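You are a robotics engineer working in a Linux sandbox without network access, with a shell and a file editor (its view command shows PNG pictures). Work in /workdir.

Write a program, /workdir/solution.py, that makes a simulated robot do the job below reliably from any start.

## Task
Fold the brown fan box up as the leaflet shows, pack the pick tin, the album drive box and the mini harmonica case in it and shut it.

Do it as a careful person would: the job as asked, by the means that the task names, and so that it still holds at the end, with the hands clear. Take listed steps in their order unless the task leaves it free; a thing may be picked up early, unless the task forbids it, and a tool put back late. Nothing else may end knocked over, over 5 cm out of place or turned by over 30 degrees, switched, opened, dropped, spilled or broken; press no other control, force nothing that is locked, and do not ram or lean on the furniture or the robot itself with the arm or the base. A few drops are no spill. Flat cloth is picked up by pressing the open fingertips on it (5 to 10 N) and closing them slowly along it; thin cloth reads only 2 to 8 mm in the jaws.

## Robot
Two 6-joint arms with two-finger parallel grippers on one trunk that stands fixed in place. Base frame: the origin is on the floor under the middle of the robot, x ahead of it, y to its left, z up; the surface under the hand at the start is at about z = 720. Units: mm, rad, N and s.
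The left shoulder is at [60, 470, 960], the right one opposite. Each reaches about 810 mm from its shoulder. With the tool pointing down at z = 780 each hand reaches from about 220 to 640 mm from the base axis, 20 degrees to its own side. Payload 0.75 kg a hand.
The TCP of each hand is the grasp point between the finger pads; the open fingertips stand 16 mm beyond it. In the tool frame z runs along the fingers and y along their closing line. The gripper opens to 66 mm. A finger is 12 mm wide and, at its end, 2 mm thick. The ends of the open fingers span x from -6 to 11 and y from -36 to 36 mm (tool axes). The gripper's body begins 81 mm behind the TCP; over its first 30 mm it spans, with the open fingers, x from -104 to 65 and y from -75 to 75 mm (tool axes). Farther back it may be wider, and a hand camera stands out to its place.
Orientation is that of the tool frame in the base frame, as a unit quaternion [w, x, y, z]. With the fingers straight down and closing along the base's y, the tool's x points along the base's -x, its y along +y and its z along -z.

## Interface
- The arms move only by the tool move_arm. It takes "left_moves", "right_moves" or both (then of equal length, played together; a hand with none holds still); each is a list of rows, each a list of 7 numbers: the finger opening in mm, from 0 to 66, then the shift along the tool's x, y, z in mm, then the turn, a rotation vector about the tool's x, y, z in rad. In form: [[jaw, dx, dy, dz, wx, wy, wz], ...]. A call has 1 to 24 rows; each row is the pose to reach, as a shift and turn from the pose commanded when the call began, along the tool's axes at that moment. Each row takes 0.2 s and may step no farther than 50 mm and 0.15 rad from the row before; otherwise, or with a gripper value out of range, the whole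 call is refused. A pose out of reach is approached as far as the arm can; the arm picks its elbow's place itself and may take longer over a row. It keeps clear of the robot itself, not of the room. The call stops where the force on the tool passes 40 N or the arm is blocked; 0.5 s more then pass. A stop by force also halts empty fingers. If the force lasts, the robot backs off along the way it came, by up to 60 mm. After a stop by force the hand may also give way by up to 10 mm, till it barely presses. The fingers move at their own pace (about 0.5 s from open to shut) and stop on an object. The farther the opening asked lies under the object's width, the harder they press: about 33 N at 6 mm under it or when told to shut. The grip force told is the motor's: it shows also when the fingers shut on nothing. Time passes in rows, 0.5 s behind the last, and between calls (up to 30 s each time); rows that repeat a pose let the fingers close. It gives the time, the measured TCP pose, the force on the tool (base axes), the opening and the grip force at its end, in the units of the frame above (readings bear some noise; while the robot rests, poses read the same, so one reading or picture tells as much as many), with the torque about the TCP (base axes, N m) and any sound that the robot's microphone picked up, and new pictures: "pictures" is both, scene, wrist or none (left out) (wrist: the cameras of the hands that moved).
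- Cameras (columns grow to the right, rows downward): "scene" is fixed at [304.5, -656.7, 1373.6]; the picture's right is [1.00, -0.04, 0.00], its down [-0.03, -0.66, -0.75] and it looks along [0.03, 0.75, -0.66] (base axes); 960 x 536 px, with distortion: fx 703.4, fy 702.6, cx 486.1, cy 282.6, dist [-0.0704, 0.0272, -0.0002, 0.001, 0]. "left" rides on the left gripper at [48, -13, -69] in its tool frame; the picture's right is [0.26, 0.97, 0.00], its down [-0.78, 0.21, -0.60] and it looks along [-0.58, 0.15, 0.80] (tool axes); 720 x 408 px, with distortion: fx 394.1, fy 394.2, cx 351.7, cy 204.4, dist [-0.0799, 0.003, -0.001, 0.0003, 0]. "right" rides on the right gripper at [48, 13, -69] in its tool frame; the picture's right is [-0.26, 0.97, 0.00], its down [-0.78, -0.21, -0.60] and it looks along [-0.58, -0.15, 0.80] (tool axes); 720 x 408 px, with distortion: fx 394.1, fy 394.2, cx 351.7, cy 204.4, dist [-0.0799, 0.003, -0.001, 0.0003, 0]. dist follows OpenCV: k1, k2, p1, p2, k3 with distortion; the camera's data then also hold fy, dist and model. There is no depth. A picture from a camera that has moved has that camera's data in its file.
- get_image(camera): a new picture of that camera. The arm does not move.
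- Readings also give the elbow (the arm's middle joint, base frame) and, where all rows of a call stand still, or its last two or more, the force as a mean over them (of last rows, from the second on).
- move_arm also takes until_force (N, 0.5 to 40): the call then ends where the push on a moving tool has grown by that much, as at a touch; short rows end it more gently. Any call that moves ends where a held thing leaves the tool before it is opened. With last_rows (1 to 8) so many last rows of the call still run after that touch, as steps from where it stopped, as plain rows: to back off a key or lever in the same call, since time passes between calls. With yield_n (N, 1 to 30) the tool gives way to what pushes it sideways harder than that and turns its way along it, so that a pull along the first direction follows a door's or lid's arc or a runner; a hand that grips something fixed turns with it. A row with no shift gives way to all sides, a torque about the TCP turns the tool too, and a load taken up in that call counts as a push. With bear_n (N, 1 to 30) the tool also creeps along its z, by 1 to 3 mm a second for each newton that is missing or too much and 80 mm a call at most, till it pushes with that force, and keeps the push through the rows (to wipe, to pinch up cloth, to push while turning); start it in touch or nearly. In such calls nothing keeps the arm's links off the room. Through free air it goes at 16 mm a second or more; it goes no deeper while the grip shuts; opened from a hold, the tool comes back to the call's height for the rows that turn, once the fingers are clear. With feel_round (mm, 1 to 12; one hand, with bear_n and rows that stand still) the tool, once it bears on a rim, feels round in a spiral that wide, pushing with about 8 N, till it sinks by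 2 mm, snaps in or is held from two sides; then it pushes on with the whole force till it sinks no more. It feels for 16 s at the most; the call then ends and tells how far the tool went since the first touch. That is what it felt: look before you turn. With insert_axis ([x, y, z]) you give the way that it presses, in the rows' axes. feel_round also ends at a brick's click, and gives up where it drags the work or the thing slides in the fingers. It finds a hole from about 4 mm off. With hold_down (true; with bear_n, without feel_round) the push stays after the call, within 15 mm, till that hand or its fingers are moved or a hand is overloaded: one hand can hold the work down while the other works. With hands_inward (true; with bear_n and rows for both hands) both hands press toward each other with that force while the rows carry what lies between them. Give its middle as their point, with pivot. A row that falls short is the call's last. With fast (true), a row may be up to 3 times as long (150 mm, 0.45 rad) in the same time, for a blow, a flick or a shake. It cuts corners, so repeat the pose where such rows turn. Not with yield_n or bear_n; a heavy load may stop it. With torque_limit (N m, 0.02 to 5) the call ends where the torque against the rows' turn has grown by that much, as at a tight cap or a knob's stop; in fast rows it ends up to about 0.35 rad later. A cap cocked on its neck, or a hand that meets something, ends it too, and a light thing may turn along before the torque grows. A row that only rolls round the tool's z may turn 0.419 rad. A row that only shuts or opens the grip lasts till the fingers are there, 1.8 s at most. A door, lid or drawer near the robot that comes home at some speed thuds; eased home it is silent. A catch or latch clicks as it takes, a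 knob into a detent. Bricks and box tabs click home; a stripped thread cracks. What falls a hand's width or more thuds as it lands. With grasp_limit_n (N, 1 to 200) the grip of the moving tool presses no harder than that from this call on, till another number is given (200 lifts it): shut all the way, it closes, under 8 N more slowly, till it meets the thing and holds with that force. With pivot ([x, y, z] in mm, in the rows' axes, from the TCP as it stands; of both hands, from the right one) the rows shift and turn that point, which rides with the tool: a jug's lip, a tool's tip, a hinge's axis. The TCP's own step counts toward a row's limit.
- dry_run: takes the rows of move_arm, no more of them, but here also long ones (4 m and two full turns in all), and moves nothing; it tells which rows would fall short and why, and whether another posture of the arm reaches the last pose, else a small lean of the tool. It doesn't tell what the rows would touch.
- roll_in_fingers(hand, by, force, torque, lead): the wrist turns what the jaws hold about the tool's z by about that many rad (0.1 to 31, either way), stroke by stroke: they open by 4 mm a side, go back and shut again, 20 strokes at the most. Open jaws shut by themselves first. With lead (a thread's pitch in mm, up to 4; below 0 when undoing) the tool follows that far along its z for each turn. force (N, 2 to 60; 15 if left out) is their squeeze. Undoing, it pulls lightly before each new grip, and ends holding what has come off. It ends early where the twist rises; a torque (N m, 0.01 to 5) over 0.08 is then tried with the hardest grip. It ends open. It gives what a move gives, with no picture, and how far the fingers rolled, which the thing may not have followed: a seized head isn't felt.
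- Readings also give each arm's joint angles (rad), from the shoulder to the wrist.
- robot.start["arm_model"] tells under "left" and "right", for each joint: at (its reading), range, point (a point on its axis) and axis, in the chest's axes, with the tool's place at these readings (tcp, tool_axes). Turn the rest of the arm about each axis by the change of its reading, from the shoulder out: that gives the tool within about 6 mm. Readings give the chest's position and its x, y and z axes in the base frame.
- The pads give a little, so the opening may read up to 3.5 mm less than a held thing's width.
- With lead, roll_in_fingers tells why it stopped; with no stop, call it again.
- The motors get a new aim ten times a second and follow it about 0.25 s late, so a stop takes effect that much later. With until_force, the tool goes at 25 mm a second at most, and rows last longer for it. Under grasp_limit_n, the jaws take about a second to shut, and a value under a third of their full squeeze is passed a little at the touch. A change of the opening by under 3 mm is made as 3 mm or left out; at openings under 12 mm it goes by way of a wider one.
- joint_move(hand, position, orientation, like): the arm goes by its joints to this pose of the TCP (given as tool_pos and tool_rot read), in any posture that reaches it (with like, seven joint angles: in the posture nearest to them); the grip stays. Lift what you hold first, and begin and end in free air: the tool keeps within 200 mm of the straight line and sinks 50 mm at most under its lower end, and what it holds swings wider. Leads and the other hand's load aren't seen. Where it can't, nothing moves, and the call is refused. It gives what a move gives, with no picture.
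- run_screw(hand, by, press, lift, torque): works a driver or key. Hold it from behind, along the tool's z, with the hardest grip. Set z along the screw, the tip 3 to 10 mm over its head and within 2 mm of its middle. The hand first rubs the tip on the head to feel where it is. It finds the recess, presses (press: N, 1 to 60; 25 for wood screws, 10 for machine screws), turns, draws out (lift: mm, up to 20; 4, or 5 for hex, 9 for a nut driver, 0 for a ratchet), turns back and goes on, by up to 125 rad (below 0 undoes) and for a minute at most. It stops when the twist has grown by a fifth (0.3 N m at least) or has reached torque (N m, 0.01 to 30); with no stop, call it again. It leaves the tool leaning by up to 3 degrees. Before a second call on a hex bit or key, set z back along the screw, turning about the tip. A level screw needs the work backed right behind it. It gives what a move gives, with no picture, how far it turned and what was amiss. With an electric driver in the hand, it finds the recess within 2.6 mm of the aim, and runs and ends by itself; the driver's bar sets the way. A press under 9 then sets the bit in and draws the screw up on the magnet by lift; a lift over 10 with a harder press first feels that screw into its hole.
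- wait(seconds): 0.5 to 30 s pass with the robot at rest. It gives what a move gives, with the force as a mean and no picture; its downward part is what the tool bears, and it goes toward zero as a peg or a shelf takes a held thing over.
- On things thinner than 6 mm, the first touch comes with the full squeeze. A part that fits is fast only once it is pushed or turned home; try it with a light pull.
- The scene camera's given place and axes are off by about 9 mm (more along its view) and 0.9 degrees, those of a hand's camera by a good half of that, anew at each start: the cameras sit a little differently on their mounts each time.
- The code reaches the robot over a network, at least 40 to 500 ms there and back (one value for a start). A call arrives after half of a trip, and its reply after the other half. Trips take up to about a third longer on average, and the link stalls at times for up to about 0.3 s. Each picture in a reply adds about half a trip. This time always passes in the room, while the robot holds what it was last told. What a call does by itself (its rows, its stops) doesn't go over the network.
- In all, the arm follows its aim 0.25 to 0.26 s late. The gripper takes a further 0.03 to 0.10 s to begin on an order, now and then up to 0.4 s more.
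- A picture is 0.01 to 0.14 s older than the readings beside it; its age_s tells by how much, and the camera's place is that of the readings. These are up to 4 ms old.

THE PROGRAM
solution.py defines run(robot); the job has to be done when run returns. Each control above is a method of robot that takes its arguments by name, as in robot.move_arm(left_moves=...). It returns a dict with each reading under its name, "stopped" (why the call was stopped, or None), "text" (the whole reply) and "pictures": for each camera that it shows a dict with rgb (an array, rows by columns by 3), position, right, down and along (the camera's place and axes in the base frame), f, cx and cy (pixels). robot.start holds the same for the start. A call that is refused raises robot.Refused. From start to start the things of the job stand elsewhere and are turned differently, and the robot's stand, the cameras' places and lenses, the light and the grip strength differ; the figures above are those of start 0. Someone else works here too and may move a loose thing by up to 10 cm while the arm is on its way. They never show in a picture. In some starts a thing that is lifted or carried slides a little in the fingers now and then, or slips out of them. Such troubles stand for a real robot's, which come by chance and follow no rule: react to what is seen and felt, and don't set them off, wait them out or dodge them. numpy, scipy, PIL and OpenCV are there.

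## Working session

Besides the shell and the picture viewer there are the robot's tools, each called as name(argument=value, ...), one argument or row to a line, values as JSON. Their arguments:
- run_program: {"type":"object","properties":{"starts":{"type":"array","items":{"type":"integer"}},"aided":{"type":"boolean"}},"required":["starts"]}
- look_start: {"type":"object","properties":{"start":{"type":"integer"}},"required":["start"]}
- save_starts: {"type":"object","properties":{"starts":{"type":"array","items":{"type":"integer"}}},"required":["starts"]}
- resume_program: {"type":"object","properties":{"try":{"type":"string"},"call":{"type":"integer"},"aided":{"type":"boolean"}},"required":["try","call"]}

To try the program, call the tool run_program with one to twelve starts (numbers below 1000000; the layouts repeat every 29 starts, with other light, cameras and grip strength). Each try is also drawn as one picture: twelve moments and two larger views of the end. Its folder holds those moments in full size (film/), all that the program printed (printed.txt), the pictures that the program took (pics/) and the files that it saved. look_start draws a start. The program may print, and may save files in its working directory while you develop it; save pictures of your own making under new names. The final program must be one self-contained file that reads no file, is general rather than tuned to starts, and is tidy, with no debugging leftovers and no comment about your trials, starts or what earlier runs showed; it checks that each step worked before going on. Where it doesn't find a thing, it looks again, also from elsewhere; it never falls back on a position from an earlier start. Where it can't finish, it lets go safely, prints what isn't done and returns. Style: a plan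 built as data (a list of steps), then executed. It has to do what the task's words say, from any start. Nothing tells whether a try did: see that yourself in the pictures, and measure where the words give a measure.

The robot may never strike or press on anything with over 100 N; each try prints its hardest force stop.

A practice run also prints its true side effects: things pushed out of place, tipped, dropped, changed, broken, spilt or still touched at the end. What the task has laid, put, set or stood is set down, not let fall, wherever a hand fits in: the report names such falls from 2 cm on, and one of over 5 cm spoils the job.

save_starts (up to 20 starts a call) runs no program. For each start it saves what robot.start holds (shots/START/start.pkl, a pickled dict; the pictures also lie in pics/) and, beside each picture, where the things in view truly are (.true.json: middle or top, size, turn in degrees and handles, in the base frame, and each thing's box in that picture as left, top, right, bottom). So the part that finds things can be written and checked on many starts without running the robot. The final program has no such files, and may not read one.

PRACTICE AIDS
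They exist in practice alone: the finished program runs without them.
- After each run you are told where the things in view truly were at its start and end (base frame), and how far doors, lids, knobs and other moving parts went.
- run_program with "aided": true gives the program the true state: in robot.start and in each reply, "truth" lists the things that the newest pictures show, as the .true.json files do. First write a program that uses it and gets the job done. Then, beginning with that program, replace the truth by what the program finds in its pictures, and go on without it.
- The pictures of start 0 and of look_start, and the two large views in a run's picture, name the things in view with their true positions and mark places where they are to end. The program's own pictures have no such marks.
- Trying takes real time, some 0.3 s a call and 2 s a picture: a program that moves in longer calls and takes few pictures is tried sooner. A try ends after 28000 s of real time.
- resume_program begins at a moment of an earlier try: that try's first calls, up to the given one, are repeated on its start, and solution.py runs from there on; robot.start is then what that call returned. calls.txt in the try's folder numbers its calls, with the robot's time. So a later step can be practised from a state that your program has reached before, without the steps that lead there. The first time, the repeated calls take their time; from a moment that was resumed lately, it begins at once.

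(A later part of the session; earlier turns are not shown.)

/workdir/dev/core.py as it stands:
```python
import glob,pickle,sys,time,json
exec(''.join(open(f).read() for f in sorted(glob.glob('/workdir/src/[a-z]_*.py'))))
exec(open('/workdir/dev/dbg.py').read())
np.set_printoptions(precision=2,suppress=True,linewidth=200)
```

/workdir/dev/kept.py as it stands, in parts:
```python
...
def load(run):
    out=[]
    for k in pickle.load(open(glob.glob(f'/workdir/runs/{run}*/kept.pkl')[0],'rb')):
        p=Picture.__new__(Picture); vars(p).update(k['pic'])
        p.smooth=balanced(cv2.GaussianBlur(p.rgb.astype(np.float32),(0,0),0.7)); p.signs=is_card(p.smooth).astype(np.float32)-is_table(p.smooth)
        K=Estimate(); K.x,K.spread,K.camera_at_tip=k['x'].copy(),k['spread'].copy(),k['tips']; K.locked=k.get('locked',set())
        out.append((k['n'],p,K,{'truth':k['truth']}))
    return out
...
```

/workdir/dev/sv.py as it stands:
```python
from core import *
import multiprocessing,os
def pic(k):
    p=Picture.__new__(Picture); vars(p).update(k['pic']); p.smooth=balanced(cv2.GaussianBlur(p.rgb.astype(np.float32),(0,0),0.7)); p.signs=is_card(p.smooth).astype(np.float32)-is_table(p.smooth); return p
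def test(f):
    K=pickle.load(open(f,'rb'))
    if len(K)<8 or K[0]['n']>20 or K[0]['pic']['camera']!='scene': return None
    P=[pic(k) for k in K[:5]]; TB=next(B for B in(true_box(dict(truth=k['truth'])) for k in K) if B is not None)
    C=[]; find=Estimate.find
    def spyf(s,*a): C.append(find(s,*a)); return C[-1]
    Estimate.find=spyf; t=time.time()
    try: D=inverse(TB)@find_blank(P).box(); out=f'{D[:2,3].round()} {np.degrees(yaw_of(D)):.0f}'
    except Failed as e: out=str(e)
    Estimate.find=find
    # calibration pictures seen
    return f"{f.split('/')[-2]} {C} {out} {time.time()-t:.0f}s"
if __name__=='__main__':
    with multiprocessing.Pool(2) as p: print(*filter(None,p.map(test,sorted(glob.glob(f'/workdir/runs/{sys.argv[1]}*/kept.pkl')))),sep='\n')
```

```bash
cd /workdir && cat src/d_move.py src/b_box.py; cat dev/k3.py dev/sh.py dev/lt.py dev/ed.py
```

```text
# ------------------------------------------------------------------ motion

STIFFNESS = vec(43, 265, 227, 78, 37, 10.4) * 1000      # N mm per rad
FRICTION = vec(0.002, 0.015, 0.007, 0.002, 0.002, 0.002)  # rad by which a moving joint trails


def sag(q):
    """How far gravity pulls each joint off its command."""
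    upper, fore = np.sin(q[1] + 0.196), np.sin(q[1] + q[2])
    return vec(0, 0.015 * upper + 0.0105 * fore, 0.0088 * fore, 0, 0, 0)


def quaternion(R):
    x, y, z, w = Rotation.from_matrix(R).as_quat()
    return [float(w), float(x), float(y), float(z)]


class Way:
    """A waypoint: the fingertips' pose, the opening, the force that they are to exert, the least force
    with which they are to press on the table besides, and mm per row on the way."""

    def __init__(self, tip, jaw=None, push=(0, 0, 0), pace=25.0, press=0.0):
        self.tip, self.jaw, self.push, self.pace = tip, jaw, np.r_[push, press].astype(float), pace


class Arm:
    """One arm's commanded state."""

    def __init__(self, name, reply):
        self.name, self.jaw, self.push = name, 66.0, np.zeros(4)
        self.restart(reply)

    def restart(self, reply):
        """The robot now aims at the pose that it reads."""
        self.command = self.command_after_stop(reply)
        self.push = np.zeros(4)
        self.q = self.loaded = read_joints(reply, self.name)
        self.drag = np.zeros(6)

    def command_after_stop(self, reply):
        """A stop makes the robot aim at the pose it had then; unless it leans on the table it has sagged since."""
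        q = read_joints(reply, self.name)
        return chain(self.name, q - sag(q) * 0.6 * (self.push[3] < 5))[0]

    def find_command(self, reply):
        """Work out what the robot aims at from where the free arm has come to rest."""
        q = read_joints(reply, self.name)
        self.command = chain(self.name, q - sag(q) + FRICTION * self.drag)[0]

    def command_for(self, q, push):
        """The TCP command that brings the soft joints to q while they exert push."""
        T, axes, points = chain(self.name, q)
        loaded = q + np.cross(axes, apply(T, TIP) - points) @ (push[:3] - EZ * push[3]) / STIFFNESS
        self.drag = np.clip(self.drag + (loaded - self.loaded) / 0.003, -1, 1)
        if push[3] > 0.5:
            self.drag[1:3] = 1, 0
        self.q, self.loaded, self.push = q, loaded, push
        return chain(self.name, loaded - sag(q) + FRICTION * self.drag)[0]


class Rig:
    """The robot, moved in true coordinates."""

    def __init__(self, robot):
        self.robot, self.reply = robot, robot.start
        self.known, self.clicks = Estimate(), 0
        self.arms = {hand: Arm(hand, robot.start) for hand in HANDS}

    def tip(self, hand):
        """Where the fingertips are."""
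        return self.known.tip(hand, read_joints(self.reply, hand))

    def goal(self, hand):
        """Where the fingertips were told to be."""
        return self.known.tip(hand, self.arms[hand].q)

    def swing(self, hand, q):
        """Go by the joints, through free air."""
        arm = self.arms[hand]
        before = dict(vars(arm))
        arm.command = arm.command_for(q, np.zeros(4))
        try:
            self.reply = self.robot.joint_move(
                hand=hand, position=arm.command[:3, 3].tolist(), orientation=quaternion(arm.command[:3, :3]),
                like=np.insert(q, 2, 0).tolist())
        except self.robot.Refused as refusal:
            vars(arm).update(before)
            raise Failed(f"the {hand} arm would not go: {refusal}") from None
        if self.reply["stopped"]:
            for each in self.arms.values():
                each.restart(self.reply)
            raise Failed(f"the {hand} arm was stopped: {self.reply['stopped']}")

    def steps(self, hand, ways):
        """Rows (joints, opening, push) along straight lines through the waypoints."""
        arm = self.arms[hand]
        at, q, jaw, push, rows = self.goal(hand), arm.q, arm.jaw, arm.push, []
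        for way in ways:
            angle = np.linalg.norm(turn_of(at[:3, :3].T @ way.tip[:3, :3]))
            length = np.linalg.norm(way.tip[:3, 3] - at[:3, 3])
            count = int(max(length / way.pace, angle / min(0.13, way.pace * 0.015), 0.5) + 0.999)
            end_jaw = jaw if way.jaw is None else way.jaw
            for u in np.arange(1, count + 1) / count:
                q = self.known.joints(hand, between(at, way.tip, u))
                if q is None:
                    raise Failed(f"the {hand} hand cannot reach {np.round(way.tip[:3, 3])}")
                rows.append((q, jaw + (end_jaw - jaw) * u, push + (way.push - push) * u))
            at, jaw, push = way.tip, end_jaw, way.push
        return rows

    def play(self, rows, pictures="none", kneading=False, **options):
        """Play rows (joints, opening, push) of one hand or both. While kneading, card may leave the grip."""
        count = max(len(r) for r in rows.values())
        queue = [{hand: (self.arms[hand].command_for(mine[i][0], mine[i][2]), mine[i][1]) if i < len(mine) else None
                  for hand, mine in rows.items()} for i in range(count)]
        while queue:
            queue = self.subdivided(queue)
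            moves = {}
            for hand in rows:
                arm, back = self.arms[hand], inverse(self.arms[hand].command)
                part = [row[hand] for row in queue[:24]]
                moves[hand + "_moves"] = [[float(jaw), *(back @ T)[:3, 3].tolist(), *turn_of((back @ T)[:3, :3]).tolist()]
                                          for T, jaw in part]
                arm.command, arm.jaw = part[-1]
            try:
                self.reply = self.robot.move_arm(pictures=pictures if len(queue) <= 24 else "none", **moves, **options)
            except self.robot.Refused as refusal:
                raise Failed(f"the arm would not go: {refusal}") from None
            self.clicks += str(self.reply.get("heard")).count("click")
            trouble = self.reply["stopped"] or ("out of reach" if "out of reach" in self.reply["text"] else None)
            done = 24
            if trouble and kneading and "left the tool" in trouble:
                done = int(re.search(r"row (\d+)", trouble).group(1))
                queue += queue[-1:] * (done == len(queue))
                for hand, arm in self.arms.items():
                    arm.command = arm.command_after_stop(self.reply)
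                    if hand not in rows:
                        arm.restart(self.reply)
            elif trouble:
                for arm in self.arms.values():
                    arm.restart(self.reply)
                raise Failed(f"the arm was stopped: {trouble}")
            queue = queue[done:]

    def subdivided(self, queue):
        """The rows of commands with more between them where a step would be too long."""
        last, out = {hand: (self.arms[hand].command, self.arms[hand].jaw) for hand in queue[0]}, []
        for row in queue:
            row = {hand: entry or last[hand] for hand, entry in row.items()}
            steps = [inverse(last[hand][0]) @ T for hand, (T, _) in row.items()]
            parts = 1 + int(max(max(np.linalg.norm(d[:3, 3]) / 48, np.linalg.norm(turn_of(d[:3, :3])) / 0.145) for d in steps))
            out += [{hand: (between(last[hand][0], T, (k + 1) / parts), jaw) for hand, (T, jaw) in row.items()}
                    for k in range(parts)]
            last = row
        return out

    def move(self, pictures="none", **ways):
        self.play({hand: self.steps(hand, mine) for hand, mine in ways.items()}, pictures)


# ----------------------------------------------------------------- the box
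# Box frame: origin on the table under the middle of the floor, x to the box's right,
# y toward the lid, z up. Panels are given as they lie in the flat blank.

CARD = 2.2
FLUTES = {"side": 9.65, "front ear": 7.6, "back ear": 7.6}      # mm from dash to dash on the cut edge
BLANK_MIDDLE = vec(0, 56, 0)


def mirrored(half):
    return half + [(-x, y) for x, y in half[::-1]]


def panel_table():
    """name: (parent, point on the crease, the crease's axis, outline)."""
    table = {
        "floor": (None, None, None, mirrored([(86.5, -69), (86.5, 69)])),
        "front": ("floor", (0, -69), -EX, mirrored([(87.2, -117), (87.2, -69)])),
        "top": ("front", (0, -117), -EX, mirrored([(83.4, -124), (83.4, -117)])),
        "inner": ("top", (0, -124), -EX, mirrored(
            [(29.5, -168.5), (31, -171.3), (63, -171.3), (64.3, -168.5), (81.2, -168.5), (83.4, -124)])),
        "back": ("floor", (0, 69), EX, mirrored([(86, 69), (86, 117)])),
        "lid": ("back", (0, 117), EX, mirrored([(82, 117), (82, 122.3), (83, 239.1), (83, 245.4)])),
        "flap": ("lid", (0, 245.4), EX, mirrored([(77.4, 245.4), (66, 285)])),
    }
    pairs = {
        "side": ("floor", (86.5, 0), -EY, [(86.5, -65.7), (134.5, -65.7), (134.5, 65.7), (86.5, 65.7)]),
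        "front ear": ("side", (0, -65.7), -EX,
                      [(89.4, -124.3), (123.1, -124.3), (133, -104.3), (133, -65.7), (89.4, -65.7)]),
        "back ear": ("side", (0, 65.7), EX, [(89.4, 65.7), (133, 65.7), (133, 100.5), (123, 120), (89.4, 120)]),
        "wing": ("lid", (82, 0), -EY, [(82, 122.3), (90, 124.3), (98, 129.7), (106, 138.6), (114, 150.6),
                                       (122.5, 166.3), (122.5, 223.1), (83, 239.1)]),
    }
    for s, mark in ((1, "+"), (-1, "-")):
        for name, (parent, (x, y), axis, outline) in pairs.items():
            table[name + mark] = (parent + mark if parent in pairs else parent, (s * x, y),
                                  axis * (1, s, 1), [(s * x, y) for x, y in outline[::s]])
    return table


PANELS = panel_table()
CREASES = [name for name in PANELS if name != "floor"]


def panel_poses(angles):
    """Where each panel is in the box frame, for the creases' angles in degrees."""
    poses = {"floor": np.eye(4)}
    for name, angle in zip(CREASES, angles):
        parent, point, axis, _ = PANELS[name]
        poses[name] = poses[parent] @ about(vec(*point, CARD / 2), axis, angle)
    return np.array(list(poses.values()))


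def placed(poses, panels, points):
    """Points of the flat blank, each moved with its panel."""
    return np.einsum("nij,nj->ni", poses[panels, :3, :3], points) + poses[panels, :3, 3]


def edge_samples(step=3.0):
    """Points along the panels' outlines: panel, place and outward normal."""
    out = []
    for index, (*_, outline) in enumerate(PANELS.values()):
        corners = np.array(outline, float)
        for a, b in zip(corners, np.roll(corners, -1, 0)):
            length = np.linalg.norm(b - a)
            d, count = (b - a) / length, int((length - 3) / step)
            out += [(index, *(a + d * u), 0, d[1], -d[0], 0) for u in 1.5 + (length - 3) * (np.arange(count) + 0.5) / max(count, 1)]
    out = np.array(out)
    return out[:, 0].astype(int), out[:, 1:4], out[:, 4:]


def face_samples(step=19.0):
    """Points spread over the panels: panel and place."""
    grid = [(x, y) for x in np.arange(-6.5, 7) * step for y in np.arange(-162, 285, step)]
    out = np.array([(index, x, y, CARD) for index, (*_, outline) in enumerate(PANELS.values()) for x, y in grid
                    if cv2.pointPolygonTest(np.array(outline, np.float32), (x, y), False) > 0])
    return out[:, 0].astype(int), out[:, 1:]


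def fluted_edge(crease):
    """Points along a panel's outermost edge, where the flutes show as dark dashes; in three lines side by side."""
    corners = np.array(PANELS[crease][3])
    (x, first), (_, last) = corners[np.abs(corners[:, 0]) == np.abs(corners[:, 0]).max()]
    return np.array([[(x, y, z) for y in np.arange(min(first, last), max(first, last))] for z in (0.4, 1.6, 2.8)])


def inland(points):
    """How far inside the flat blank's outline these points lie; below zero outside it."""
    mask = np.zeros((800, 800), np.uint8)
    for *_, outline in PANELS.values():
        cv2.fillPoly(mask, [np.round(outline).astype(np.int32) + 400], 1)
    for x in (-64, 30):
        mask[334:340, x + 400:x + 435] = 0
    columns, rows = np.moveaxis(np.clip(np.round(points[..., :2]).astype(int) + 400, 0, 799), -1, 0)
    return (cv2.distanceTransform(mask, cv2.DIST_L2, 5) - cv2.distanceTransform(1 - mask, cv2.DIST_L2, 5))[rows, columns]


EDGE_PANEL, EDGE_POINT, EDGE_NORMAL = edge_samples()
FACE_PANEL, FACE_POINT = face_samples()
SLABS = [np.array([(x, y, z) for x, y in outline for z in (0, CARD)]) for *_, outline in PANELS.values()]



SH=dict(zip([p[0] for p in PLAN],'survey free place s- s+ be- be+ fe- fe+ lip front roll lock w+ w- flap back tin album harm shut home clear'.split()))
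def mk(p):
    def f(g):
        for k in range(4):
            try:
                p[1](g,*p[2:])
                if p[1] is Job.free_blank: print('room',g.low,g.high,g.ahead)
                return
            except Failed as e:
                print('!! FAILED',SH[p[0]],g.robot.n,e)
                try: g.recover()
                except Failed as e: print('!! recover failed',e)
        raise SystemExit
    return SH[p[0]],f
def run(robot): dev(robot,[mk(p) for p in PLAN[:UPTO and list(SH.values()).index(UPTO)+1]])
from core import *
import os
for f in sorted(glob.glob('/workdir/runs/0[789]*/log.pkl')):
    d=os.path.dirname(f)
    try: S={k:pickle.loads(v)['n'] for k,v in pickle.load(open(d+'/states.pkl','rb')).items()}
    except Exception: continue
    if 'shut' not in S: continue
    L=[l for l in pickle.load(open(f,'rb')) if l['n']>S['shut']]
    for i,l in enumerate(L[:-2]):
        a=angles(l['r'])
        if l['hs']==['right'] and L[i-1]['hs']==['right'] and L[i-2]['hs']==['left'] and L[i+1]['hs']==['left'] and l['name']=='move_arm' and 'flap' in a and a['flap']>60:
            K=Estimate(); K.x,K.camera_at_tip=l['known']; TB=true_box(l['r'])
            if TB is None or 'back' not in a or 'lid' not in a: continue
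            t=(inverse(TB)@K.tip('right',read_joints(l['r'],'right')))[1:3,3]
            u=lambda a:vec(cosd(a),sind(a)); e=vec(69,1)+48*u(a['back'])+128.4*u(a['back']+a['lid'])+39.6*u(a['back']+a['lid']+a['flap'])
            b=angles(L[i+1]['r']); m=L[i+1]; el=(K.tip('left',read_joints(m['r'],'left'))-K.tip('left',m['arms']['left']['q']))[1:3,3]
            print(d[14:],'tot',round(a['back']+a['lid']),'flap',round(a['flap']),'tip',t.round(),'edge',e.round(),'rel',(e-t).round(),'->',round(b.get('lid',0)+b.get('back',0)),round(b.get('flap',0)),el.round(),'final',round(angles(L[-1]['r']).get('lid',0)))
from core import *
# lt.py RUN from to : fingertips (outer/inner) in the TRUE box frame
run=sys.argv[1]; a=int(sys.argv[2]); b=int(sys.argv[3]); seen={}
for l in pickle.load(open(glob.glob(f'/workdir/runs/{run}*/log.pkl')[0],'rb')):
    r=l['r']; an=angles(r); ch=' '.join(f'{SHORT[n]}={v:.0f}' for n,v in an.items() if abs(v-seen.get(n,0))>1.2); seen.update(an)
    if not a<=l['n']<=b: continue
    K=Estimate(); K.x,K.camera_at_tip=l['known']; s=f"{l['n']} {l['name'][:4]}"; TB=true_box(r)
    if TB is not None:
        D=inverse(K.box())@TB; s+=f" box{D[:2,3].round(1)} {np.degrees(yaw_of(D)):.1f} at{TB[:2,3].round()}"
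    B=inverse(TB if TB is not None else K.box())
    for h in l['hs']:
        T=B@K.tip(h,read_joints(r,h)); w=r[h+'_width']/2
        s+=f" | {h[0]} "+(f"{(T[:3,3]+T[:3,1]*w).round(1)} {(T[:3,3]-T[:3,1]*w).round(1)}" if w>3 else f"{T[:3,3].round(1)}")+f" F{np.round(B[:3,:3]@r[h+'_ft_force']).astype(int)}"
    print(s,ch,(r.get('stopped') or '')[:40])
from core import *
import os
FULL={'s-':'side-','s+':'side+','w+':'wing+','w-':'wing-','flap':'flap'}
for st in sys.argv[2:] or FULL:
  for f in sorted(glob.glob(f'/workdir/runs/{sys.argv[1]}*/log.pkl')):
    d=os.path.dirname(f); S=sorted((pickle.loads(v)['n'],k) for k,v in pickle.load(open(d+'/states.pkl','rb')).items())
    L=[l for l in pickle.load(open(f,'rb')) if [k for n,k in S if n<l['n']][-1]==st and len(l['hs'])==2]
    if not L: continue
    s=f"{st} {d.split('/')[-1][9:]} {L[0]['n']}: "; h='left' if L[0]['arms']['left']['jaw']>30 else 'right'; B0=true_box(L[0]['r'])
    K=Estimate(); K.x,K.camera_at_tip=L[0]['known']; out=EY if st=='flap' else EX*int(st[-1]+'1'); hinge={'s':86.5,'w':82,'f':245.4}[st[0]]
    for i,l in enumerate(L[:15]):
        if i in(3,4,9,10,11,12,13): continue
        a=angles(l['r']).get(FULL[st],np.nan); T=inverse(K.box())@K.tip(h,read_joints(l['r'],h)); p=T[:3,3]+T[:3,1]*np.sign(T[:3,1]@out)*l['r'][h+'_width']/2
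        s+=f"({p@out-hinge:.0f},{p[2]:.0f})"+(f"{a:.0f}° " if i>1 else ' ')
        if i==2 and B0 is not None and true_box(l['r']) is not None:
            D=inverse(B0)@true_box(l['r']); c=out*hinge+EY*184*(st[0]=='w'); s+=f"[mv{(apply(D,c)-c)@out:.0f} {np.degrees(yaw_of(D)):.0f}] "
    print(s,h[0],'F',np.round(K.box()[:3,:3].T@L[1]['r'][h+'_ft_force']).astype(int))
```

```bash
cd /workdir/dev && python sh.py; for s in 60 65 69 58 59 61; do echo "== $s"; grep -n -E "shut|FAILED|home" ../runs/088_start$s/printed.txt | head -12; done
```

```text
072_start1 tot 153 flap 98 tip [-56.  57.] edge [-59.  71.] rel [-3. 14.] -> 160 127 [-2.  4.] final 92
072_start12 tot 150 flap 94 tip [-53.  57.] edge [-60.  77.] rel [-7. 20.] -> 159 128 [-1.  3.] final 93
072_start28 tot 152 flap 96 tip [-54.  55.] edge [-60.  72.] rel [-6. 16.] -> 163 125 [0. 1.] final 0
072_start9 tot 153 flap 94 tip [-58.  55.] edge [-61.  71.] rel [-3. 17.] -> 162 125 [-2.  2.] final 0
084_start32 tot 151 flap 99 tip [-52.  56.] edge [-58.  73.] rel [-6. 17.] -> 160 128 [-2.  3.] final 0
084_start40 tot 154 flap 97 tip [-64.  56.] edge [-60.  67.] rel [ 4. 11.] -> 162 126 [-3.  4.] final 0
084_start55 tot 150 flap 95 tip [-57.  56.] edge [-60.  76.] rel [-2. 20.] -> 158 129 [-3.  6.] final 0
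085_start33 tot 149 flap 90 tip [-57.  55.] edge [-62.  80.] rel [-5. 25.] -> 148 116 [-5. 16.] final 0
085_start33 tot 152 flap 95 tip [-53.  57.] edge [-57.  74.] rel [-4. 17.] -> 165 122 [-1. -1.] final 0
085_start34 tot 154 flap 100 tip [-58.  57.] edge [-58.  68.] rel [ 0. 11.] -> 163 125 [0. 2.] final 0
085_start35 tot 150 flap 94 tip [-52.  56.] edge [-60.  77.] rel [-8. 21.] -> 159 127 [-3.  4.] final 0
085_start37 tot 154 flap 101 tip [-59.  56.] edge [-57.  68.] rel [ 2. 12.] -> 162 127 [-1.  3.] final 0
085_start43 tot 153 flap 95 tip [-58.  56.] edge [-61.  71.] rel [-3. 15.] -> 162 126 [-1.  2.] final 0
085_start44 tot 154 flap 98 tip [-57.  55.] edge [-59.  68.] rel [-2. 13.] -> 165 124 [ 1. -0.] final 0
085_start47 tot 151 flap 96 tip [-53.  54.] edge [-59.  76.] rel [-7. 21.] -> 159 128 [-2.  4.] final 0
085_start48 tot 151 flap 94 tip [-59.  57.] edge [-60.  74.] rel [-2. 18.] -> 160 128 [-1.  4.] final 0
085_start49 tot 151 flap 100 tip [-57.  55.] edge [-57.  73.] rel [-0. 18.] -> 159 129 [-2.  6.] final 0
085_start50 tot 152 flap 100 tip [-50.  57.] edge [-57.  72.] rel [-7. 14.] -> 159 128 [-3.  5.] final 93
086_start13 tot 156 flap 102 tip [-56.  57.] edge [-57.  63.] rel [-1.  6.] -> 161 116 [ 0. -3.] final 0
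086_start17 tot 154 flap 108 tip [-55.  57.] edge [-53.  66.] rel [2. 8.] -> 156 120 [-2.  3.] final 0
086_start23 tot 154 flap 106 tip [-49.  57.] edge [-54.  67.] rel [-4. 10.] -> 160 126 [-2. -1.] final 0
086_start24 tot 156 flap 105 tip [-55.  58.] edge [-55.  62.] rel [1. 5.] -> 162 122 [-0. -2.] final 0
086_start25 tot 153 flap 102 tip [-57.  57.] edge [-56.  68.] rel [ 0. 11.] -> 156 118 [-1.  3.] final 0
086_start27 tot 155 flap 105 tip [-57.  57.] edge [-55.  64.] rel [2. 7.] -> 161 120 [ 0. -3.] final 0
086_start33 tot 154 flap 100 tip [-55.  58.] edge [-58.  68.] rel [-2. 10.] -> 155 115 [-3.  3.] final 0
086_start38 tot 154 flap 100 tip [-52.  56.] edge [-58.  66.] rel [-5. 10.] -> 161 119 [-2. -2.] final 0
086_start42 tot 156 flap 102 tip [-55.  57.] edge [-57.  63.] rel [-1.  6.] -> 160 120 [-1. -2.] final 0
086_start46 tot 155 flap 104 tip [-57.  58.] edge [-55.  64.] rel [2. 6.] -> 159 122 [-1. -1.] final 0
086_start57 tot 154 flap 102 tip [-52.  57.] edge [-56.  66.] rel [-5.  9.] -> 156 114 [-1.  3.] final 0
088_start22 tot 154 flap 100 tip [-55.  56.] edge [-58.  67.] rel [-3. 11.] -> 156 115 [-2.  3.] final 0
088_start58 tot 154 flap 105 tip [-50.  58.] edge [-54.  66.] rel [-5.  9.] -> 157 121 [-2.  1.] final 0
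088_start59 tot 155 flap 107 tip [-55.  59.] edge [-53.  63.] rel [1. 4.] -> 156 118 [-1.  4.] final 92
088_start60 tot 162 flap 80 tip [-69.  63.] edge [-68.  53.] rel [  2. -10.] -> 162 82 [0. 3.] final 44
088_start61 tot 155 flap 105 tip [-53.  56.] edge [-55.  64.] rel [-1.  8.] -> 159 119 [ 0. -1.] final 0
088_start63 tot 156 flap 110 tip [-60.  57.] edge [-51.  63.] rel [9. 5.] -> 160 127 [-0. -1.] final 0
088_start64 tot 155 flap 104 tip [-54.  58.] edge [-55.  65.] rel [-2.  7.] -> 156 117 [-1.  2.] final 0
088_start65 tot 161 flap 83 tip [-61.  62.] edge [-66.  54.] rel [-5. -7.] -> 162 88 [-1.  3.] final 45
088_start68 tot 154 flap 103 tip [-49.  58.] edge [-56.  66.] rel [-7.  9.] -> 156 120 [-2.  2.] final 95
088_start69 tot 156 flap 108 tip [-58.  58.] edge [-53.  63.] rel [5. 5.] -> 160 126 [-2. -0.] final 62
088_start69 tot 106 flap 68 tip [-78.  35.] edge [ 24. 165.] rel [102. 130.] -> 106 68 [-0.  1.] final 62
088_start69 tot 159 flap 93 tip [-53.  63.] edge [-47.  55.] rel [ 6. -7.] -> 164 87 [ 0. -3.] final 62
088_start69 tot 109 flap 68 tip [-79.  36.] edge [ 19. 161.] rel [ 99. 125.] -> 109 68 [1. 0.] final 62
088_start69 tot 159 flap 95 tip [-51.  63.] edge [-46.  53.] rel [  5. -10.] -> 165 89 [ 0. -4.] final 62
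088_start69 tot 160 flap 90 tip [-59.  63.] edge [-55.  54.] rel [ 4. -9.] -> 166 81 [-0. -3.] final 62
088_start70 tot 154 flap 108 tip [-47.  59.] edge [-52.  66.] rel [-5.  7.] -> 156 123 [-2.  2.] final 93
== 60
3:!! FAILED shut 406 the lid stands at 8 degrees
5:!! FAILED shut 427 the arm was stopped: stopped in row 4 (left hand): the force on the tool passed its limit at 40 N (the readings are from after the stop); the commanded
7:!! FAILED shut 449 the arm was stopped: stopped in row 4 (left hand): the force on the tool passed its limit at 40 N (the readings are from after the stop); the commanded
9:!! FAILED shut 471 the arm was stopped: stopped in row 4 (left hand): the force on the tool passed its limit at 40 N (the readings are from after the stop); the commanded
== 65
3:!! FAILED tin 351 the arm was stopped: stopped in row 6 (right hand): the held thing left the tool; the commanded pose is now the measured one
4:!! FAILED shut 414 the lid stands at -0 degrees
6:!! FAILED shut 426 the arm was stopped: stopped in row 6 (left hand): the force on the tool passed its limit at 40 N (the readings are from after the stop); the commanded
8:!! FAILED shut 447 the arm was stopped: stopped in row 7 (left hand): the force on the tool passed its limit at 40 N (the readings are from after the stop); the commanded
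10:!! FAILED shut 468 the arm was stopped: stopped in row 5 (left hand): the force on the tool passed its limit at 40 N (the readings are from after the stop); the commanded
== 69
3:!! FAILED shut 401 the lid stands at 24 degrees
4:!! FAILED shut 443 the lid stands at 3 degrees
5:!! FAILED shut 490 the box is not to be seen
6:!! FAILED shut 518 the box is not to be seen
== 58
3:!! FAILED s- 97 the arm was stopped: stopped in row 7 (left hand): the force on the tool passed its limit at 40 N (the readings are from after the stop); the commanded po
== 59
== 61
```

```bash
cd /workdir/dev && cat ../runs/088_start71/printed.txt | cut -c1-260; python ed.py 088 s+ s-
```

```text
room -36.0 459.0 603.0
!! FAILED place 70 the arm was stopped: out of reach
!! FAILED s- 123 the arm was stopped: out of reach
!! FAILED s+ 205 the side+ stands at 2 degrees
!! FAILED s+ 249 the side+ stands at 2 degrees
!! FAILED s+ 293 the side+ stands at -0 degrees
!! FAILED s+ 337 the side+ stands at -0 degrees
!! gave up
lid=0 s-=96 fe-=-45 be-=-45
s+ 22 117: (51,-2) (46,-2) (26,38)55° [mv-3 2] (-8,34)102° (-28,27)136° (-29,27)137° (-31,26)139° (-40,13)161°  l F [14  2  1]
s+ 58 134: (51,0) (49,0) (25,36)60° [mv-2 2] (-5,32)97° (-25,26)135° (-25,25)136° (-28,26)137° (-36,14)160°  l F [19 -2  1]
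s+ 59 123: (54,0) (49,-0) (30,37)53° [mv-0 -1] (-6,35)102° (-25,27)135° (-26,28)136° (-28,27)138° (-37,14)161°  r F [16  0  1]
s+ 60 110: (51,-1) (47,-1) (27,38)54° [mv-3 2] (-6,36)101° (-26,27)136° (-27,27)136° (-30,27)138° (-38,14)161°  l F [20  0  1]
s+ 61 129: (51,-1) (48,-2) (29,36)52° [mv-2 2] (-6,36)101° (-27,26)135° (-27,27)137° (-29,26)138° (-38,14)160°  l F [25 -4  0]
s+ 63 117: (52,-1) (47,-2) (27,38)53° [mv-2 2] (-7,36)102° (-28,28)135° (-28,28)136° (-30,27)138° (-39,14)161°  l F [12  2  0]
s+ 64 119: (51,0) (48,-0) (31,37)50° [mv-2 2] (-6,35)102° (-24,27)135° (-26,27)136° (-27,27)137° (-36,14)161°  l F [13  2  2]
s+ 65 122: (51,-1) (49,-1) (30,37)51° [mv-2 -2] (-6,34)101° (-27,27)135° (-28,26)136° (-29,25)139° (-37,14)160°  r F [19  1  0]
s+ 68 124: (51,-2) (46,-2) (27,35)52° [mv-2 -2] (-9,34)103° (-29,28)135° (-31,27)137° (-32,25)140° (-39,12)161°  r F [12 -3  1]
s+ 69 117: (52,0) (50,0) (30,36)55° [mv-1 2] (-5,34)100° (-24,26)135° (-26,26)136° (-26,26)137° (-36,15)160°  l F [21 -2  0]
s+ 70 122: (53,-2) (49,-1) (29,37)54° [mv-1 -1] (-6,35)103° (-26,27)135° (-25,27)136° (-28,27)137° (-37,14)160°  r F [21  2  0]
s+ 71 182: (51,1) (39,1) (-3,24)0° [mv2 -0] (-15,35)0° (-40,19)0° (-40,6)0° (-41,4)0° (-45,1)0°  l F [10  1 10]
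s- 22 94: (54,2) (51,2) (39,28)35° [mv0 -2] (-3,36)96° (-27,25)139° (-29,22)145° (-30,19)150° (-33,13)161°  l F [-21   7  17]
s- 58 96: (55,2) (51,2) (55,2)0° [mv2 0] (61,13)17° (60,3)17° (-2,39)99° (-25,28)140° (-31,16)161°  l F [0 0 1]
s- 59 100: (54,1) (51,1) (29,40)56° [mv1 1] (-4,35)101° (-25,25)140° (-28,22)146° (-29,19)152° (-32,14)161°  r F [-21 -11  21]
s- 60 87: (52,2) (51,2) (25,36)57° [mv-0 -3] (-3,35)95° (-26,25)139° (-28,23)144° (-30,20)149° (-33,14)161°  l F [-22   9  24]
s- 61 106: (54,1) (51,0) (23,37)60° [mv-1 -2] (-4,35)97° (-26,25)139° (-29,21)146° (-31,18)152° (-34,13)161°  l F [-20   7  16]
s- 63 94: (54,0) (50,1) (-2,38)13° [mv-1 -2] (-4,37)96° (-28,26)138° (-29,23)144° (-31,21)148° (-35,15)160°  l F [-18   6  14]
s- 64 81: (54,2) (50,2) (57,2)0° [mv4 -0] (61,13)18° (60,3)18° (-1,37)103° (-22,26)140° (-27,15)161°  l F [0 2 4]
s- 65 99: (54,2) (50,1) (32,38)49° [mv-1 1] (-5,35)101° (-25,25)140° (-26,22)145° (-28,20)151° (-32,14)161°  r F [-18  -7  14]
s- 68 87: (54,-0) (48,-0) (34,33)44° [mv0 1] (-5,36)100° (-26,24)139° (-29,23)144° (-30,20)148° (-34,13)161°  r F [-18  -9  13]
s- 69 94: (55,0) (51,0) (33,34)45° [mv-0 -2] (-4,37)97° (-27,26)139° (-30,23)144° (-31,21)149° (-35,14)161°  l F [-19   6  11]
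s- 70 99: (53,1) (51,1) (34,35)45° [mv-0 2] (-4,37)96° (-26,26)138° (-28,24)143° (-30,21)148° (-34,14)161°  r F [-20  -6  13]
s- 71 122: (53,0) (52,1) (52,1)0° [mv-0 -0] (57,13)19° (56,3)19° (-3,36)95° (-28,25)139° (-35,14)161°  l F [-18   3  14]
```

```bash
cd /workdir/dev && python - <<'E'
import pickle,glob
for s in (60,65,69,58):
    d=glob.glob(f'/workdir/runs/088_start{s}')[0]
    S={k:pickle.loads(v)['n'] for k,v in pickle.load(open(d+'/states.pkl','rb')).items()}
    print(s,S.get('shut'),S.get('home'))
E
python lt.py 088_start60 388 406; python lt.py 088_start69 383 401
```

```text
60 391 None
65 399 None
69 386 None
58 406 421
388 move box[6.9 5. ] -0.3 at[361.  32.] | r [-35.1 -14.7 115.5] [-70.3 -14.9 115.3] F[ 6  9 -3]  
389 move box[6.9 5. ] -0.3 at[361.  32.] | r [-34.1 -16.8 118.4] [-69.3 -16.8 118.4] F[ 1  3 -2]  
390 join box[6.9 5. ] -0.2 at[361.  32.] | r [ 27.4  -2.9 174.8] [ -7.8  -2.2 174.5] F[-5 -7 -1]  
391 move box[6.9 5. ] -0.2 at[361.  32.] | r [ 41.7  -1.7 175.2] [-24.3  -0.8 174.6] F[-2 -2  1]  
392 join box[8.9 5. ] 0.3 at[361.  32.] | r [ -9.9 -69.2 141.2] [ -10.1 -119.7   98.6] F[ 6  5 -4]  
393 move box[8.7 9.8] 0.7 at[361.  37.] | r [ -9.6 -83.6  35.8] F[-4 -3  3]  
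394 join box[8.8 9.7] 0.6 at[361.  37.] | l [-40.6 241.4 138. ] [ 25.4 240.  137.8] F[1 0 3]  
395 move box[9.  9.9] 0.4 at[361.  37.] | l [-12.5  56.7 150.2] F[-5  5  1] lid=14 
396 move box[8.8 5. ] 0.8 at[361.  32.] | l [-12.5  13.7 103.5] F[-4  3  5] lid=42 back=90 
397 move box[9.1 5. ] 1.3 at[361.  32.] | l [-9.9 -7.3 81.1] F[-4  7  4] lid=66 
398 move box[9.1 4.6] 1.2 at[361.  32.] | r [ -9.4 -92.   79.8] F[-5 -4  3] flap=50 be-=90 
399 move box[ 7.3 20. ] 0.4 at[359.  47.] | r [-14.3 -69.5  63. ] F[-2 -6  3] flap=80 lid=76 back=86 
400 move box[ 8.1 20. ] 0.4 at[360.  47.] | l [ -8.1 -26.8  80.4] F[-9 13 17] flap=82 lid=74 back=88 
401 move box[10.1 18.8] 0.6 at[362.  46.] | l [ -8.5 -29.7  80.7] F[-11  18  23] flap=85 lid=72 back=91 
402 move box[10.6 17.9] 0.1 at[362.  45.] | r [ -10.4 -159.4  121.1] F[ 5  3 -5] lid=79 flap=50 
403 move box[10.8 17.6] 0.0 at[363.  45.] | l [-10.3 -16.4 119.4] F[ 5 -6 -4] flap=38 lid=61 back=80 
404 join box[10.8 17.2] -0.1 at[363.  44.] | l [-16.9 357.3 320.3] F[ 6 -1  2]  
405 join box[10.8 17.3] -0.1 at[363.  44.] | r [-113.3   -4.1  135.9] F[ -3 -10  -1] lid=45 back=50 
406 move box[10.8 17.3] -0.1 at[363.  44.] | r [-112.5   29.1  135.5] [-113.1  -36.8  135.1] F[-2 -7  1]  
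383 move box[3.9 4.2] -0.4 at[353. -11.] | r [-30.5   1.7   6.3] [-65.6   1.3   6.3] F[-2 -4  3]  
384 move box[3.9 4.2] -0.4 at[353. -11.] | r [-31.2 -11.6 116.2] [-66.3 -11.9 115.9] F[ 4  7 -2]  
385 join box[3.9 4.2] -0.4 at[353. -11.] | r [ 27.6   2.1 168.6] [ -7.5   2.2 168.5] F[ 0  2 -3]  
386 move box[3.9 4.2] -0.4 at[353. -11.] | r [ 41.5   4.  171.9] [-24.4   3.7 171.7] F[ 1  0 -4]  
387 join box[4.  3.5] 0.2 at[353. -11.] | r [ -4.9 -68.4 140.5] [  -5.3 -119.1   98.3] F[ 6  4 -4]  
388 move box[4.2 8.9] 1.0 at[354.  -5.] | r [ -6.4 -78.4  40.3] [ -6.6 -87.6  32.6] F[-4 -4  4]  
389 join box[4.2 8.9] 0.9 at[354.  -5.] | l [-34.5 242.2 138.3] [ 31.4 240.7 138. ] F[2 0 3]  
390 move box[4.2 8.9] 1.0 at[354.  -5.] | l [ -6.8  58.4 150.3] F[-4  6  2] lid=14 back=84 
391 move box[4.3 3.1] 1.0 at[354. -11.] | l [ -7.2  14.8 104.2] F[-4  5  4] lid=42 back=90 be-=90 be+=90 
392 move box[5.3 2.1] 1.0 at[355. -12.] | l [-6.9 -4.4 81.3] F[-4  8  5] lid=66 
393 move box[5.3 2.1] 1.0 at[355. -12.] | r [ -6.4 -90.6  79.6] F[-4 -5  3]  
394 move box[5.3 0.1] 0.2 at[355. -14.] | r [ -5.8 -57.6  58.3] F[-2 -9  0] flap=108 
395 move box[ 4.8 -4.8] -1.9 at[354. -19.] | l [-6.8 -4.8 76.8] F[-6  6  7] flap=126 lid=73 back=88 
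396 move box[ 6.3 -4.9] -1.4 at[356. -19.] | l [-6.1 -6.3 74.6] F[-6  9 14] lid=71 back=90 
397 move box[ 6.6 -4.9] -0.9 at[356. -19.] | r [  -4.  -135.9  120.2] F[ 4  3 -5] lid=80 flap=94 back=87 
398 move box[ 6.7 -4.8] -1.1 at[356. -19.] | l [ -5.8   3.5 119.2] F[ 5 -5 -4] lid=88 flap=90 
399 join box[ 6.4 -5.1] -1.0 at[356. -19.] | l [-20.1 420.5 321. ] F[6 0 2]  
400 join box[ 6.6 -4.9] -0.9 at[356. -19.] | r [-112.5   12.6  132.9] F[-1 -8 -1]  
401 move box[ 6.6 -4.9] -0.9 at[356. -19.] | r [-112.3   45.2  133.3] [-110.4  -20.7  133.5] F[-2 -9  1]  
```

```bash
cd /workdir/dev && python lt.py 088_start71 160 205 | cut -c1-230
```

```text
160 move box[ 1.4 -5.4] -2.4 at[412. 149.] | l [-55.4  16.2  14.2] [10.3 11.7 18.5] F[-10   5  20] | r [ -5.  -31.8   4.9] F[-2 -7 21]  
161 move box[ 1.4 -5.4] -2.4 at[412. 149.] | l [-54.9  15.8  14.6] [10.8 11.1 19. ] F[-11   4  19] | r [ -5.  -31.8   4.9] F[-1 -8 21]  
162 move box[ 1.4 -5.4] -2.4 at[412. 149.] | l [-54.6  16.1  14.6] [11.1 11.5 19. ] F[-11   5  20] | r [ -5.  -31.8   4.9] F[-2 -7 22]  
163 move box[ 1.6 -5.2] -2.6 at[413. 149.] | l [-117.4   12.5   59.6] [-52.    6.2  65.4] F[ 5 -5 -4] | r [ -4.6 -31.7   5.1] F[ 0 -1 23] s-=96 be-=-45 fe-=-45 
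164 move box[ 1.8 -5.1] -2.5 at[413. 149.] | l [-117.9   11.   118.1] [-52.5   4.6 124.1] F[ 0  1 -5]  
165 join box[ 1.8 -5.1] -2.5 at[413. 149.] | l [-16.4  71.4 166.9] [ 49.6  71.  167.1] F[-6  3  0]  
166 move box[ 1.8 -5.1] -2.5 at[413. 149.] | l [-17.   71.6 166.1] [ 49.   71.2 166. ] F[-6  3 -1]  
167 move box[ 5.4 -1.8] -0.1 at[414. 151.] | r [ -10.8 -104.2  116.8] F[ 7  9 -4]  
168 join box[ 5.4 -1.8] -0.1 at[414. 151.] | r [ -68.6 -552.5  319.6] F[6 2 1]  
169 join box[ 5.4 -1.8] -0.1 at[414. 151.] | l [-37.2  16.7  88.6] [26.3 16.2 70.5] F[-7  4  0]  
170 move box[ 5.4 -1.8] -0.1 at[414. 151.] | l [-6.8 18.1  2. ] F[-7  5 11]  
171 move box[-9.6  1.1] -0.7 at[399. 154.] | l [-6.  17.6  4.9] F[ 5 -3 -3]  
172 move box[-9.6  1.1] -0.7 at[399. 154.] | l [-8.6 20.  84.1] F[-1  1 -4]  
173 move box[ 7.4 -3.2] -0.7 at[399. 154.] | l [ -9.   19.5 120.1] F[-1  0 -5]  
174 join box[ 7.4 -3.2] -0.7 at[399. 154.] | l [ 21.8  17.8 229.9] F[ 8 -5  1]  
175 move box[ 7.4 -3.2] -0.7 at[399. 154.] | l [-11.1  17.6 229.5] [ 54.9  18.  229.8] F[ 8 -6  0]  
176 join box[ 2.4 -3.7] -0.2 at[399. 154.] | l [-58.5 289.9 318.3] [-51.8 224.2 320.1] F[ 5 -2  2]  
177 join box[ 2.4 -3.8] -0.3 at[399. 154.] | r [ -4.9 -30.4 120.9] F[ -7 -10   2]  
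178 move box[ 2.4 -3.8] -0.3 at[399. 154.] | r [ -5.1 -31.1   5.1] F[ 3  6 17]  
179 join box[ 2.4 -3.8] -0.3 at[399. 154.] | l [-15.   70.6 167.2] [ 51.   70.4 166.9] F[-5  3  0]  
180 move box[ 2.4 -3.8] -0.3 at[399. 154.] | l [-14.4  69.  167. ] [ 51.6  69.2 166.6] F[-3  1  1]  
181 join box[ 3.9 -3. ] -0.2 at[399. 154.] | l [ 69.7   7.4 123.8] [134.2  16.6 113.8] F[-9  4  0]  
182 move box[ 3.9 -3.2] -0.2 at[399. 154.] | l [69.1  8.3 11.5] [133.1  16.9   1.4] F[-6  4 12] | r [ -5.1 -30.9   4.6] F[-2 -2 18]  
183 move box[ 3.9 -3.2] -0.2 at[399. 154.] | l [57.2  5.  13.1] [121.7  12.    1.1] F[10  1 10] | r [ -5.5 -30.5   4.7] F[-5  6 19]  
184 move box[ 5.9 -3.6] -0.2 at[401. 153.] | l [13.6 -7.  37.7] [78.  -2.4 23.9] F[ 8 -3 -5] | r [ -5.6 -30.5   5.1] F[-4  7 18]  
185 move box[ 5.1 -4.6] -0.2 at[401. 152.] | l [68.7  9.4 23.8] [133.3  18.5  13.8] F[-8  3  4] | r [ -4.5 -31.5   4.5] F[ 1  2 16]  
186 move box[ 5.1 -4.6] -0.2 at[401. 152.] | l [67.3  9.6 13.1] [131.8  18.7   2.6] F[-2  2  4] | r [ -4.5 -31.5   4.5] F[ 0  1 17]  
187 move box[ 5.1 -4.6] -0.2 at[401. 152.] | l [ 1.5  1.3 46.6] [66.   8.6 34.8] F[ 9 -5 -4] | r [ -4.3 -31.3   4.3] F[-1  3 19]  
188 move box[ 5.3 -4.6] -0.1 at[401. 152.] | l [-23.4   5.9  30.8] [41.2 13.1 19.4] F[ 5 -3 -3] | r [ -4.4 -31.1   4.8] F[-5 -4 19]  
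189 move box[ 5.3 -4.6] -0.1 at[401. 152.] | l [-23.1   8.4  17.5] [41.4 16.7  6.2] F[ 3 -2  3] | r [ -4.7 -31.    4.8] F[ 5  8 18]  
190 move box[ 5.3 -4.8] 0.2 at[401. 152.] | l [-24.6   9.9  16. ] [39.9 18.   4.5] F[ 2 -1  3] | r [ -5.2 -31.1   4.6] F[-2 -1 18]  
191 move box[ 5.3 -4.8] 0.2 at[401. 152.] | l [-27.4  10.9  13.2] [37.  18.8  1.3] F[-3  3  2] | r [ -5.  -31.3   4.5] F[-3 -1 18]  
192 move box[ 5.3 -4.8] 0.2 at[401. 152.] | l [-33.7   4.6  20.3] [30.7  9.8  6.9] F[-2  1 -2] | r [ -5.  -31.1   4.7] F[-2  7 19]  
193 move box[ 5.3 -4.8] 0.2 at[401. 152.] | l [-26.8   5.1  14.1] [36.5 11.3  1.4] F[-11   6  13] | r [ -4.5 -30.7   5.4] F[-5 -3 18]  
194 move box[ 5.9 -4.6] -0.2 at[401. 152.] | l [-33.1   2.7  16. ] [31.   8.1  1.4] F[-5  5  5] | r [ -4.8 -30.8   4.8] F[-12  -5  22]  
195 move box[ 6.9 -5. ] -0.2 at[402. 152.] | l [-32.9   1.1  14.7] [30.4  6.1  0.1] F[-9  8 13] | r [ -4.8 -30.2   5.4] F[-11  -5  22]  
196 move box[10.1 -6.2] -0.2 at[406. 151.] | l [-31.6   1.1  15.1] [31.1  5.8  0.6] F[-11   9  18] | r [ -4.7 -31.5   4. ] F[-10  -3  20]  
197 move box[12.3 -7. ] -0.8 at[408. 150.] | l [-31.2   0.6  15. ] [31.5  5.8  0.6] F[-13   9  20] | r [ -4.5 -31.2   4.8] F[-9 -3 21]  
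198 move box[12.7 -7.4] -0.8 at[408. 149.] | l [-30.9   0.7  15. ] [31.4  5.8  0.7] F[-12  10  22] | r [ -4.9 -30.8   4.8] F[-10  -3  21]  
199 move box[12.7 -7.6] -0.8 at[408. 149.] | l [-31.4   1.   14.4] [30.9  6.1 -0.1] F[-13  10  22] | r [ -4.9 -30.6   4.8] F[-9 -2 20]  
200 move box[13.9 -7.8] -0.7 at[409. 149.] | l [33.3 12.7 67.6] [97.9 22.3 57.8] F[-8  4  2] | r [ -5.2 -31.5   4.4] F[ 5  4 17]  
201 move box[13.7 -7.8] -0.6 at[409. 149.] | l [ 33.9  12.3 124.7] [ 98.5  21.9 114.8] F[ 0  0 -5]  
202 join box[13.7 -8. ] -0.8 at[409. 149.] | l [-25.3  74.  169.7] [ 40.7  74.5 169.9] F[ 8 -3  0]  
203 move box[13.7 -8. ] -0.8 at[409. 149.] | l [-25.5  74.1 170.2] [ 40.5  74.6 170.5] F[ 9 -4 -1]  
204 join box[ 5.6 -2.4] 0.1 at[409. 149.] | l [ -6.5  66.3 257.7] [ 59.5  67.1 257.9] F[ 0  0 -4]  
205 move box[ 5.6 -2.4] 0.1 at[409. 149.] | l [ -5.8  66.4 259.9] [ 60.2  67.2 260.4] F[ 1  0 -4]  
```

```bash
cd /workdir/dev && cat ms.py; rm -f /tmp/m.png; python ms.py 088_start69 401 lid
```

```text
from core import *
from sv import pic
# ms.py RUN call crease : picture with the model drawn, and the rating over angles
run,n,cr=sys.argv[1],int(sys.argv[2]),sys.argv[3]; out=[]
for k in pickle.load(open(f'/workdir/runs/{run}/kept.pkl','rb')):
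    if not n-8<=k['n']<=n or k['pic']['camera']=='scene': continue
    K=Estimate(); K.x,K.spread,K.camera_at_tip,K.locked=k['x'].copy(),k['spread'].copy(),k['tips'],k['locked']; p=pic(k)
    view=K.fit(p,K.search([p],30,0)); im=p.rgb.copy()
    if view is not None:
        i=CREASES.index(cr); f=K.x[K.FOLDS].copy(); R=[]
        for f[i] in range(0,141,10): R.append(np.vdot(p.covered(view@panel_poses(f)),p.signs-0.05)*(view[2,3]/p.focal[0])**2/60)
        print(k['n'],K.angle(cr).round(),K.doubt(cr).round(),(np.array(R)-max(R)).round(1)); K.measure(p,view,cr); print('->',K.angle(cr),K.doubt(cr).round(),angles(k).get(cr))
        for T,s in zip(view@panel_poses(K.x[K.FOLDS]),SLABS): cv2.polylines(im,[p.project(apply(T,s[1::2])).round().astype(np.int32)],True,(255,0,0),1)
    out.append(im)
cv2.imwrite('/tmp/m.png',np.hstack(out)[...,::-1])
401 88.0 25.0 [-102.4  -96.9  -33.8  -10.7  -39.3  -44.7  -46.9  -39.1  -18.5    0.    -3.7   -3.7   -3.7   -7.1  -11.8]
-> 24.0 11.0 88.4
```

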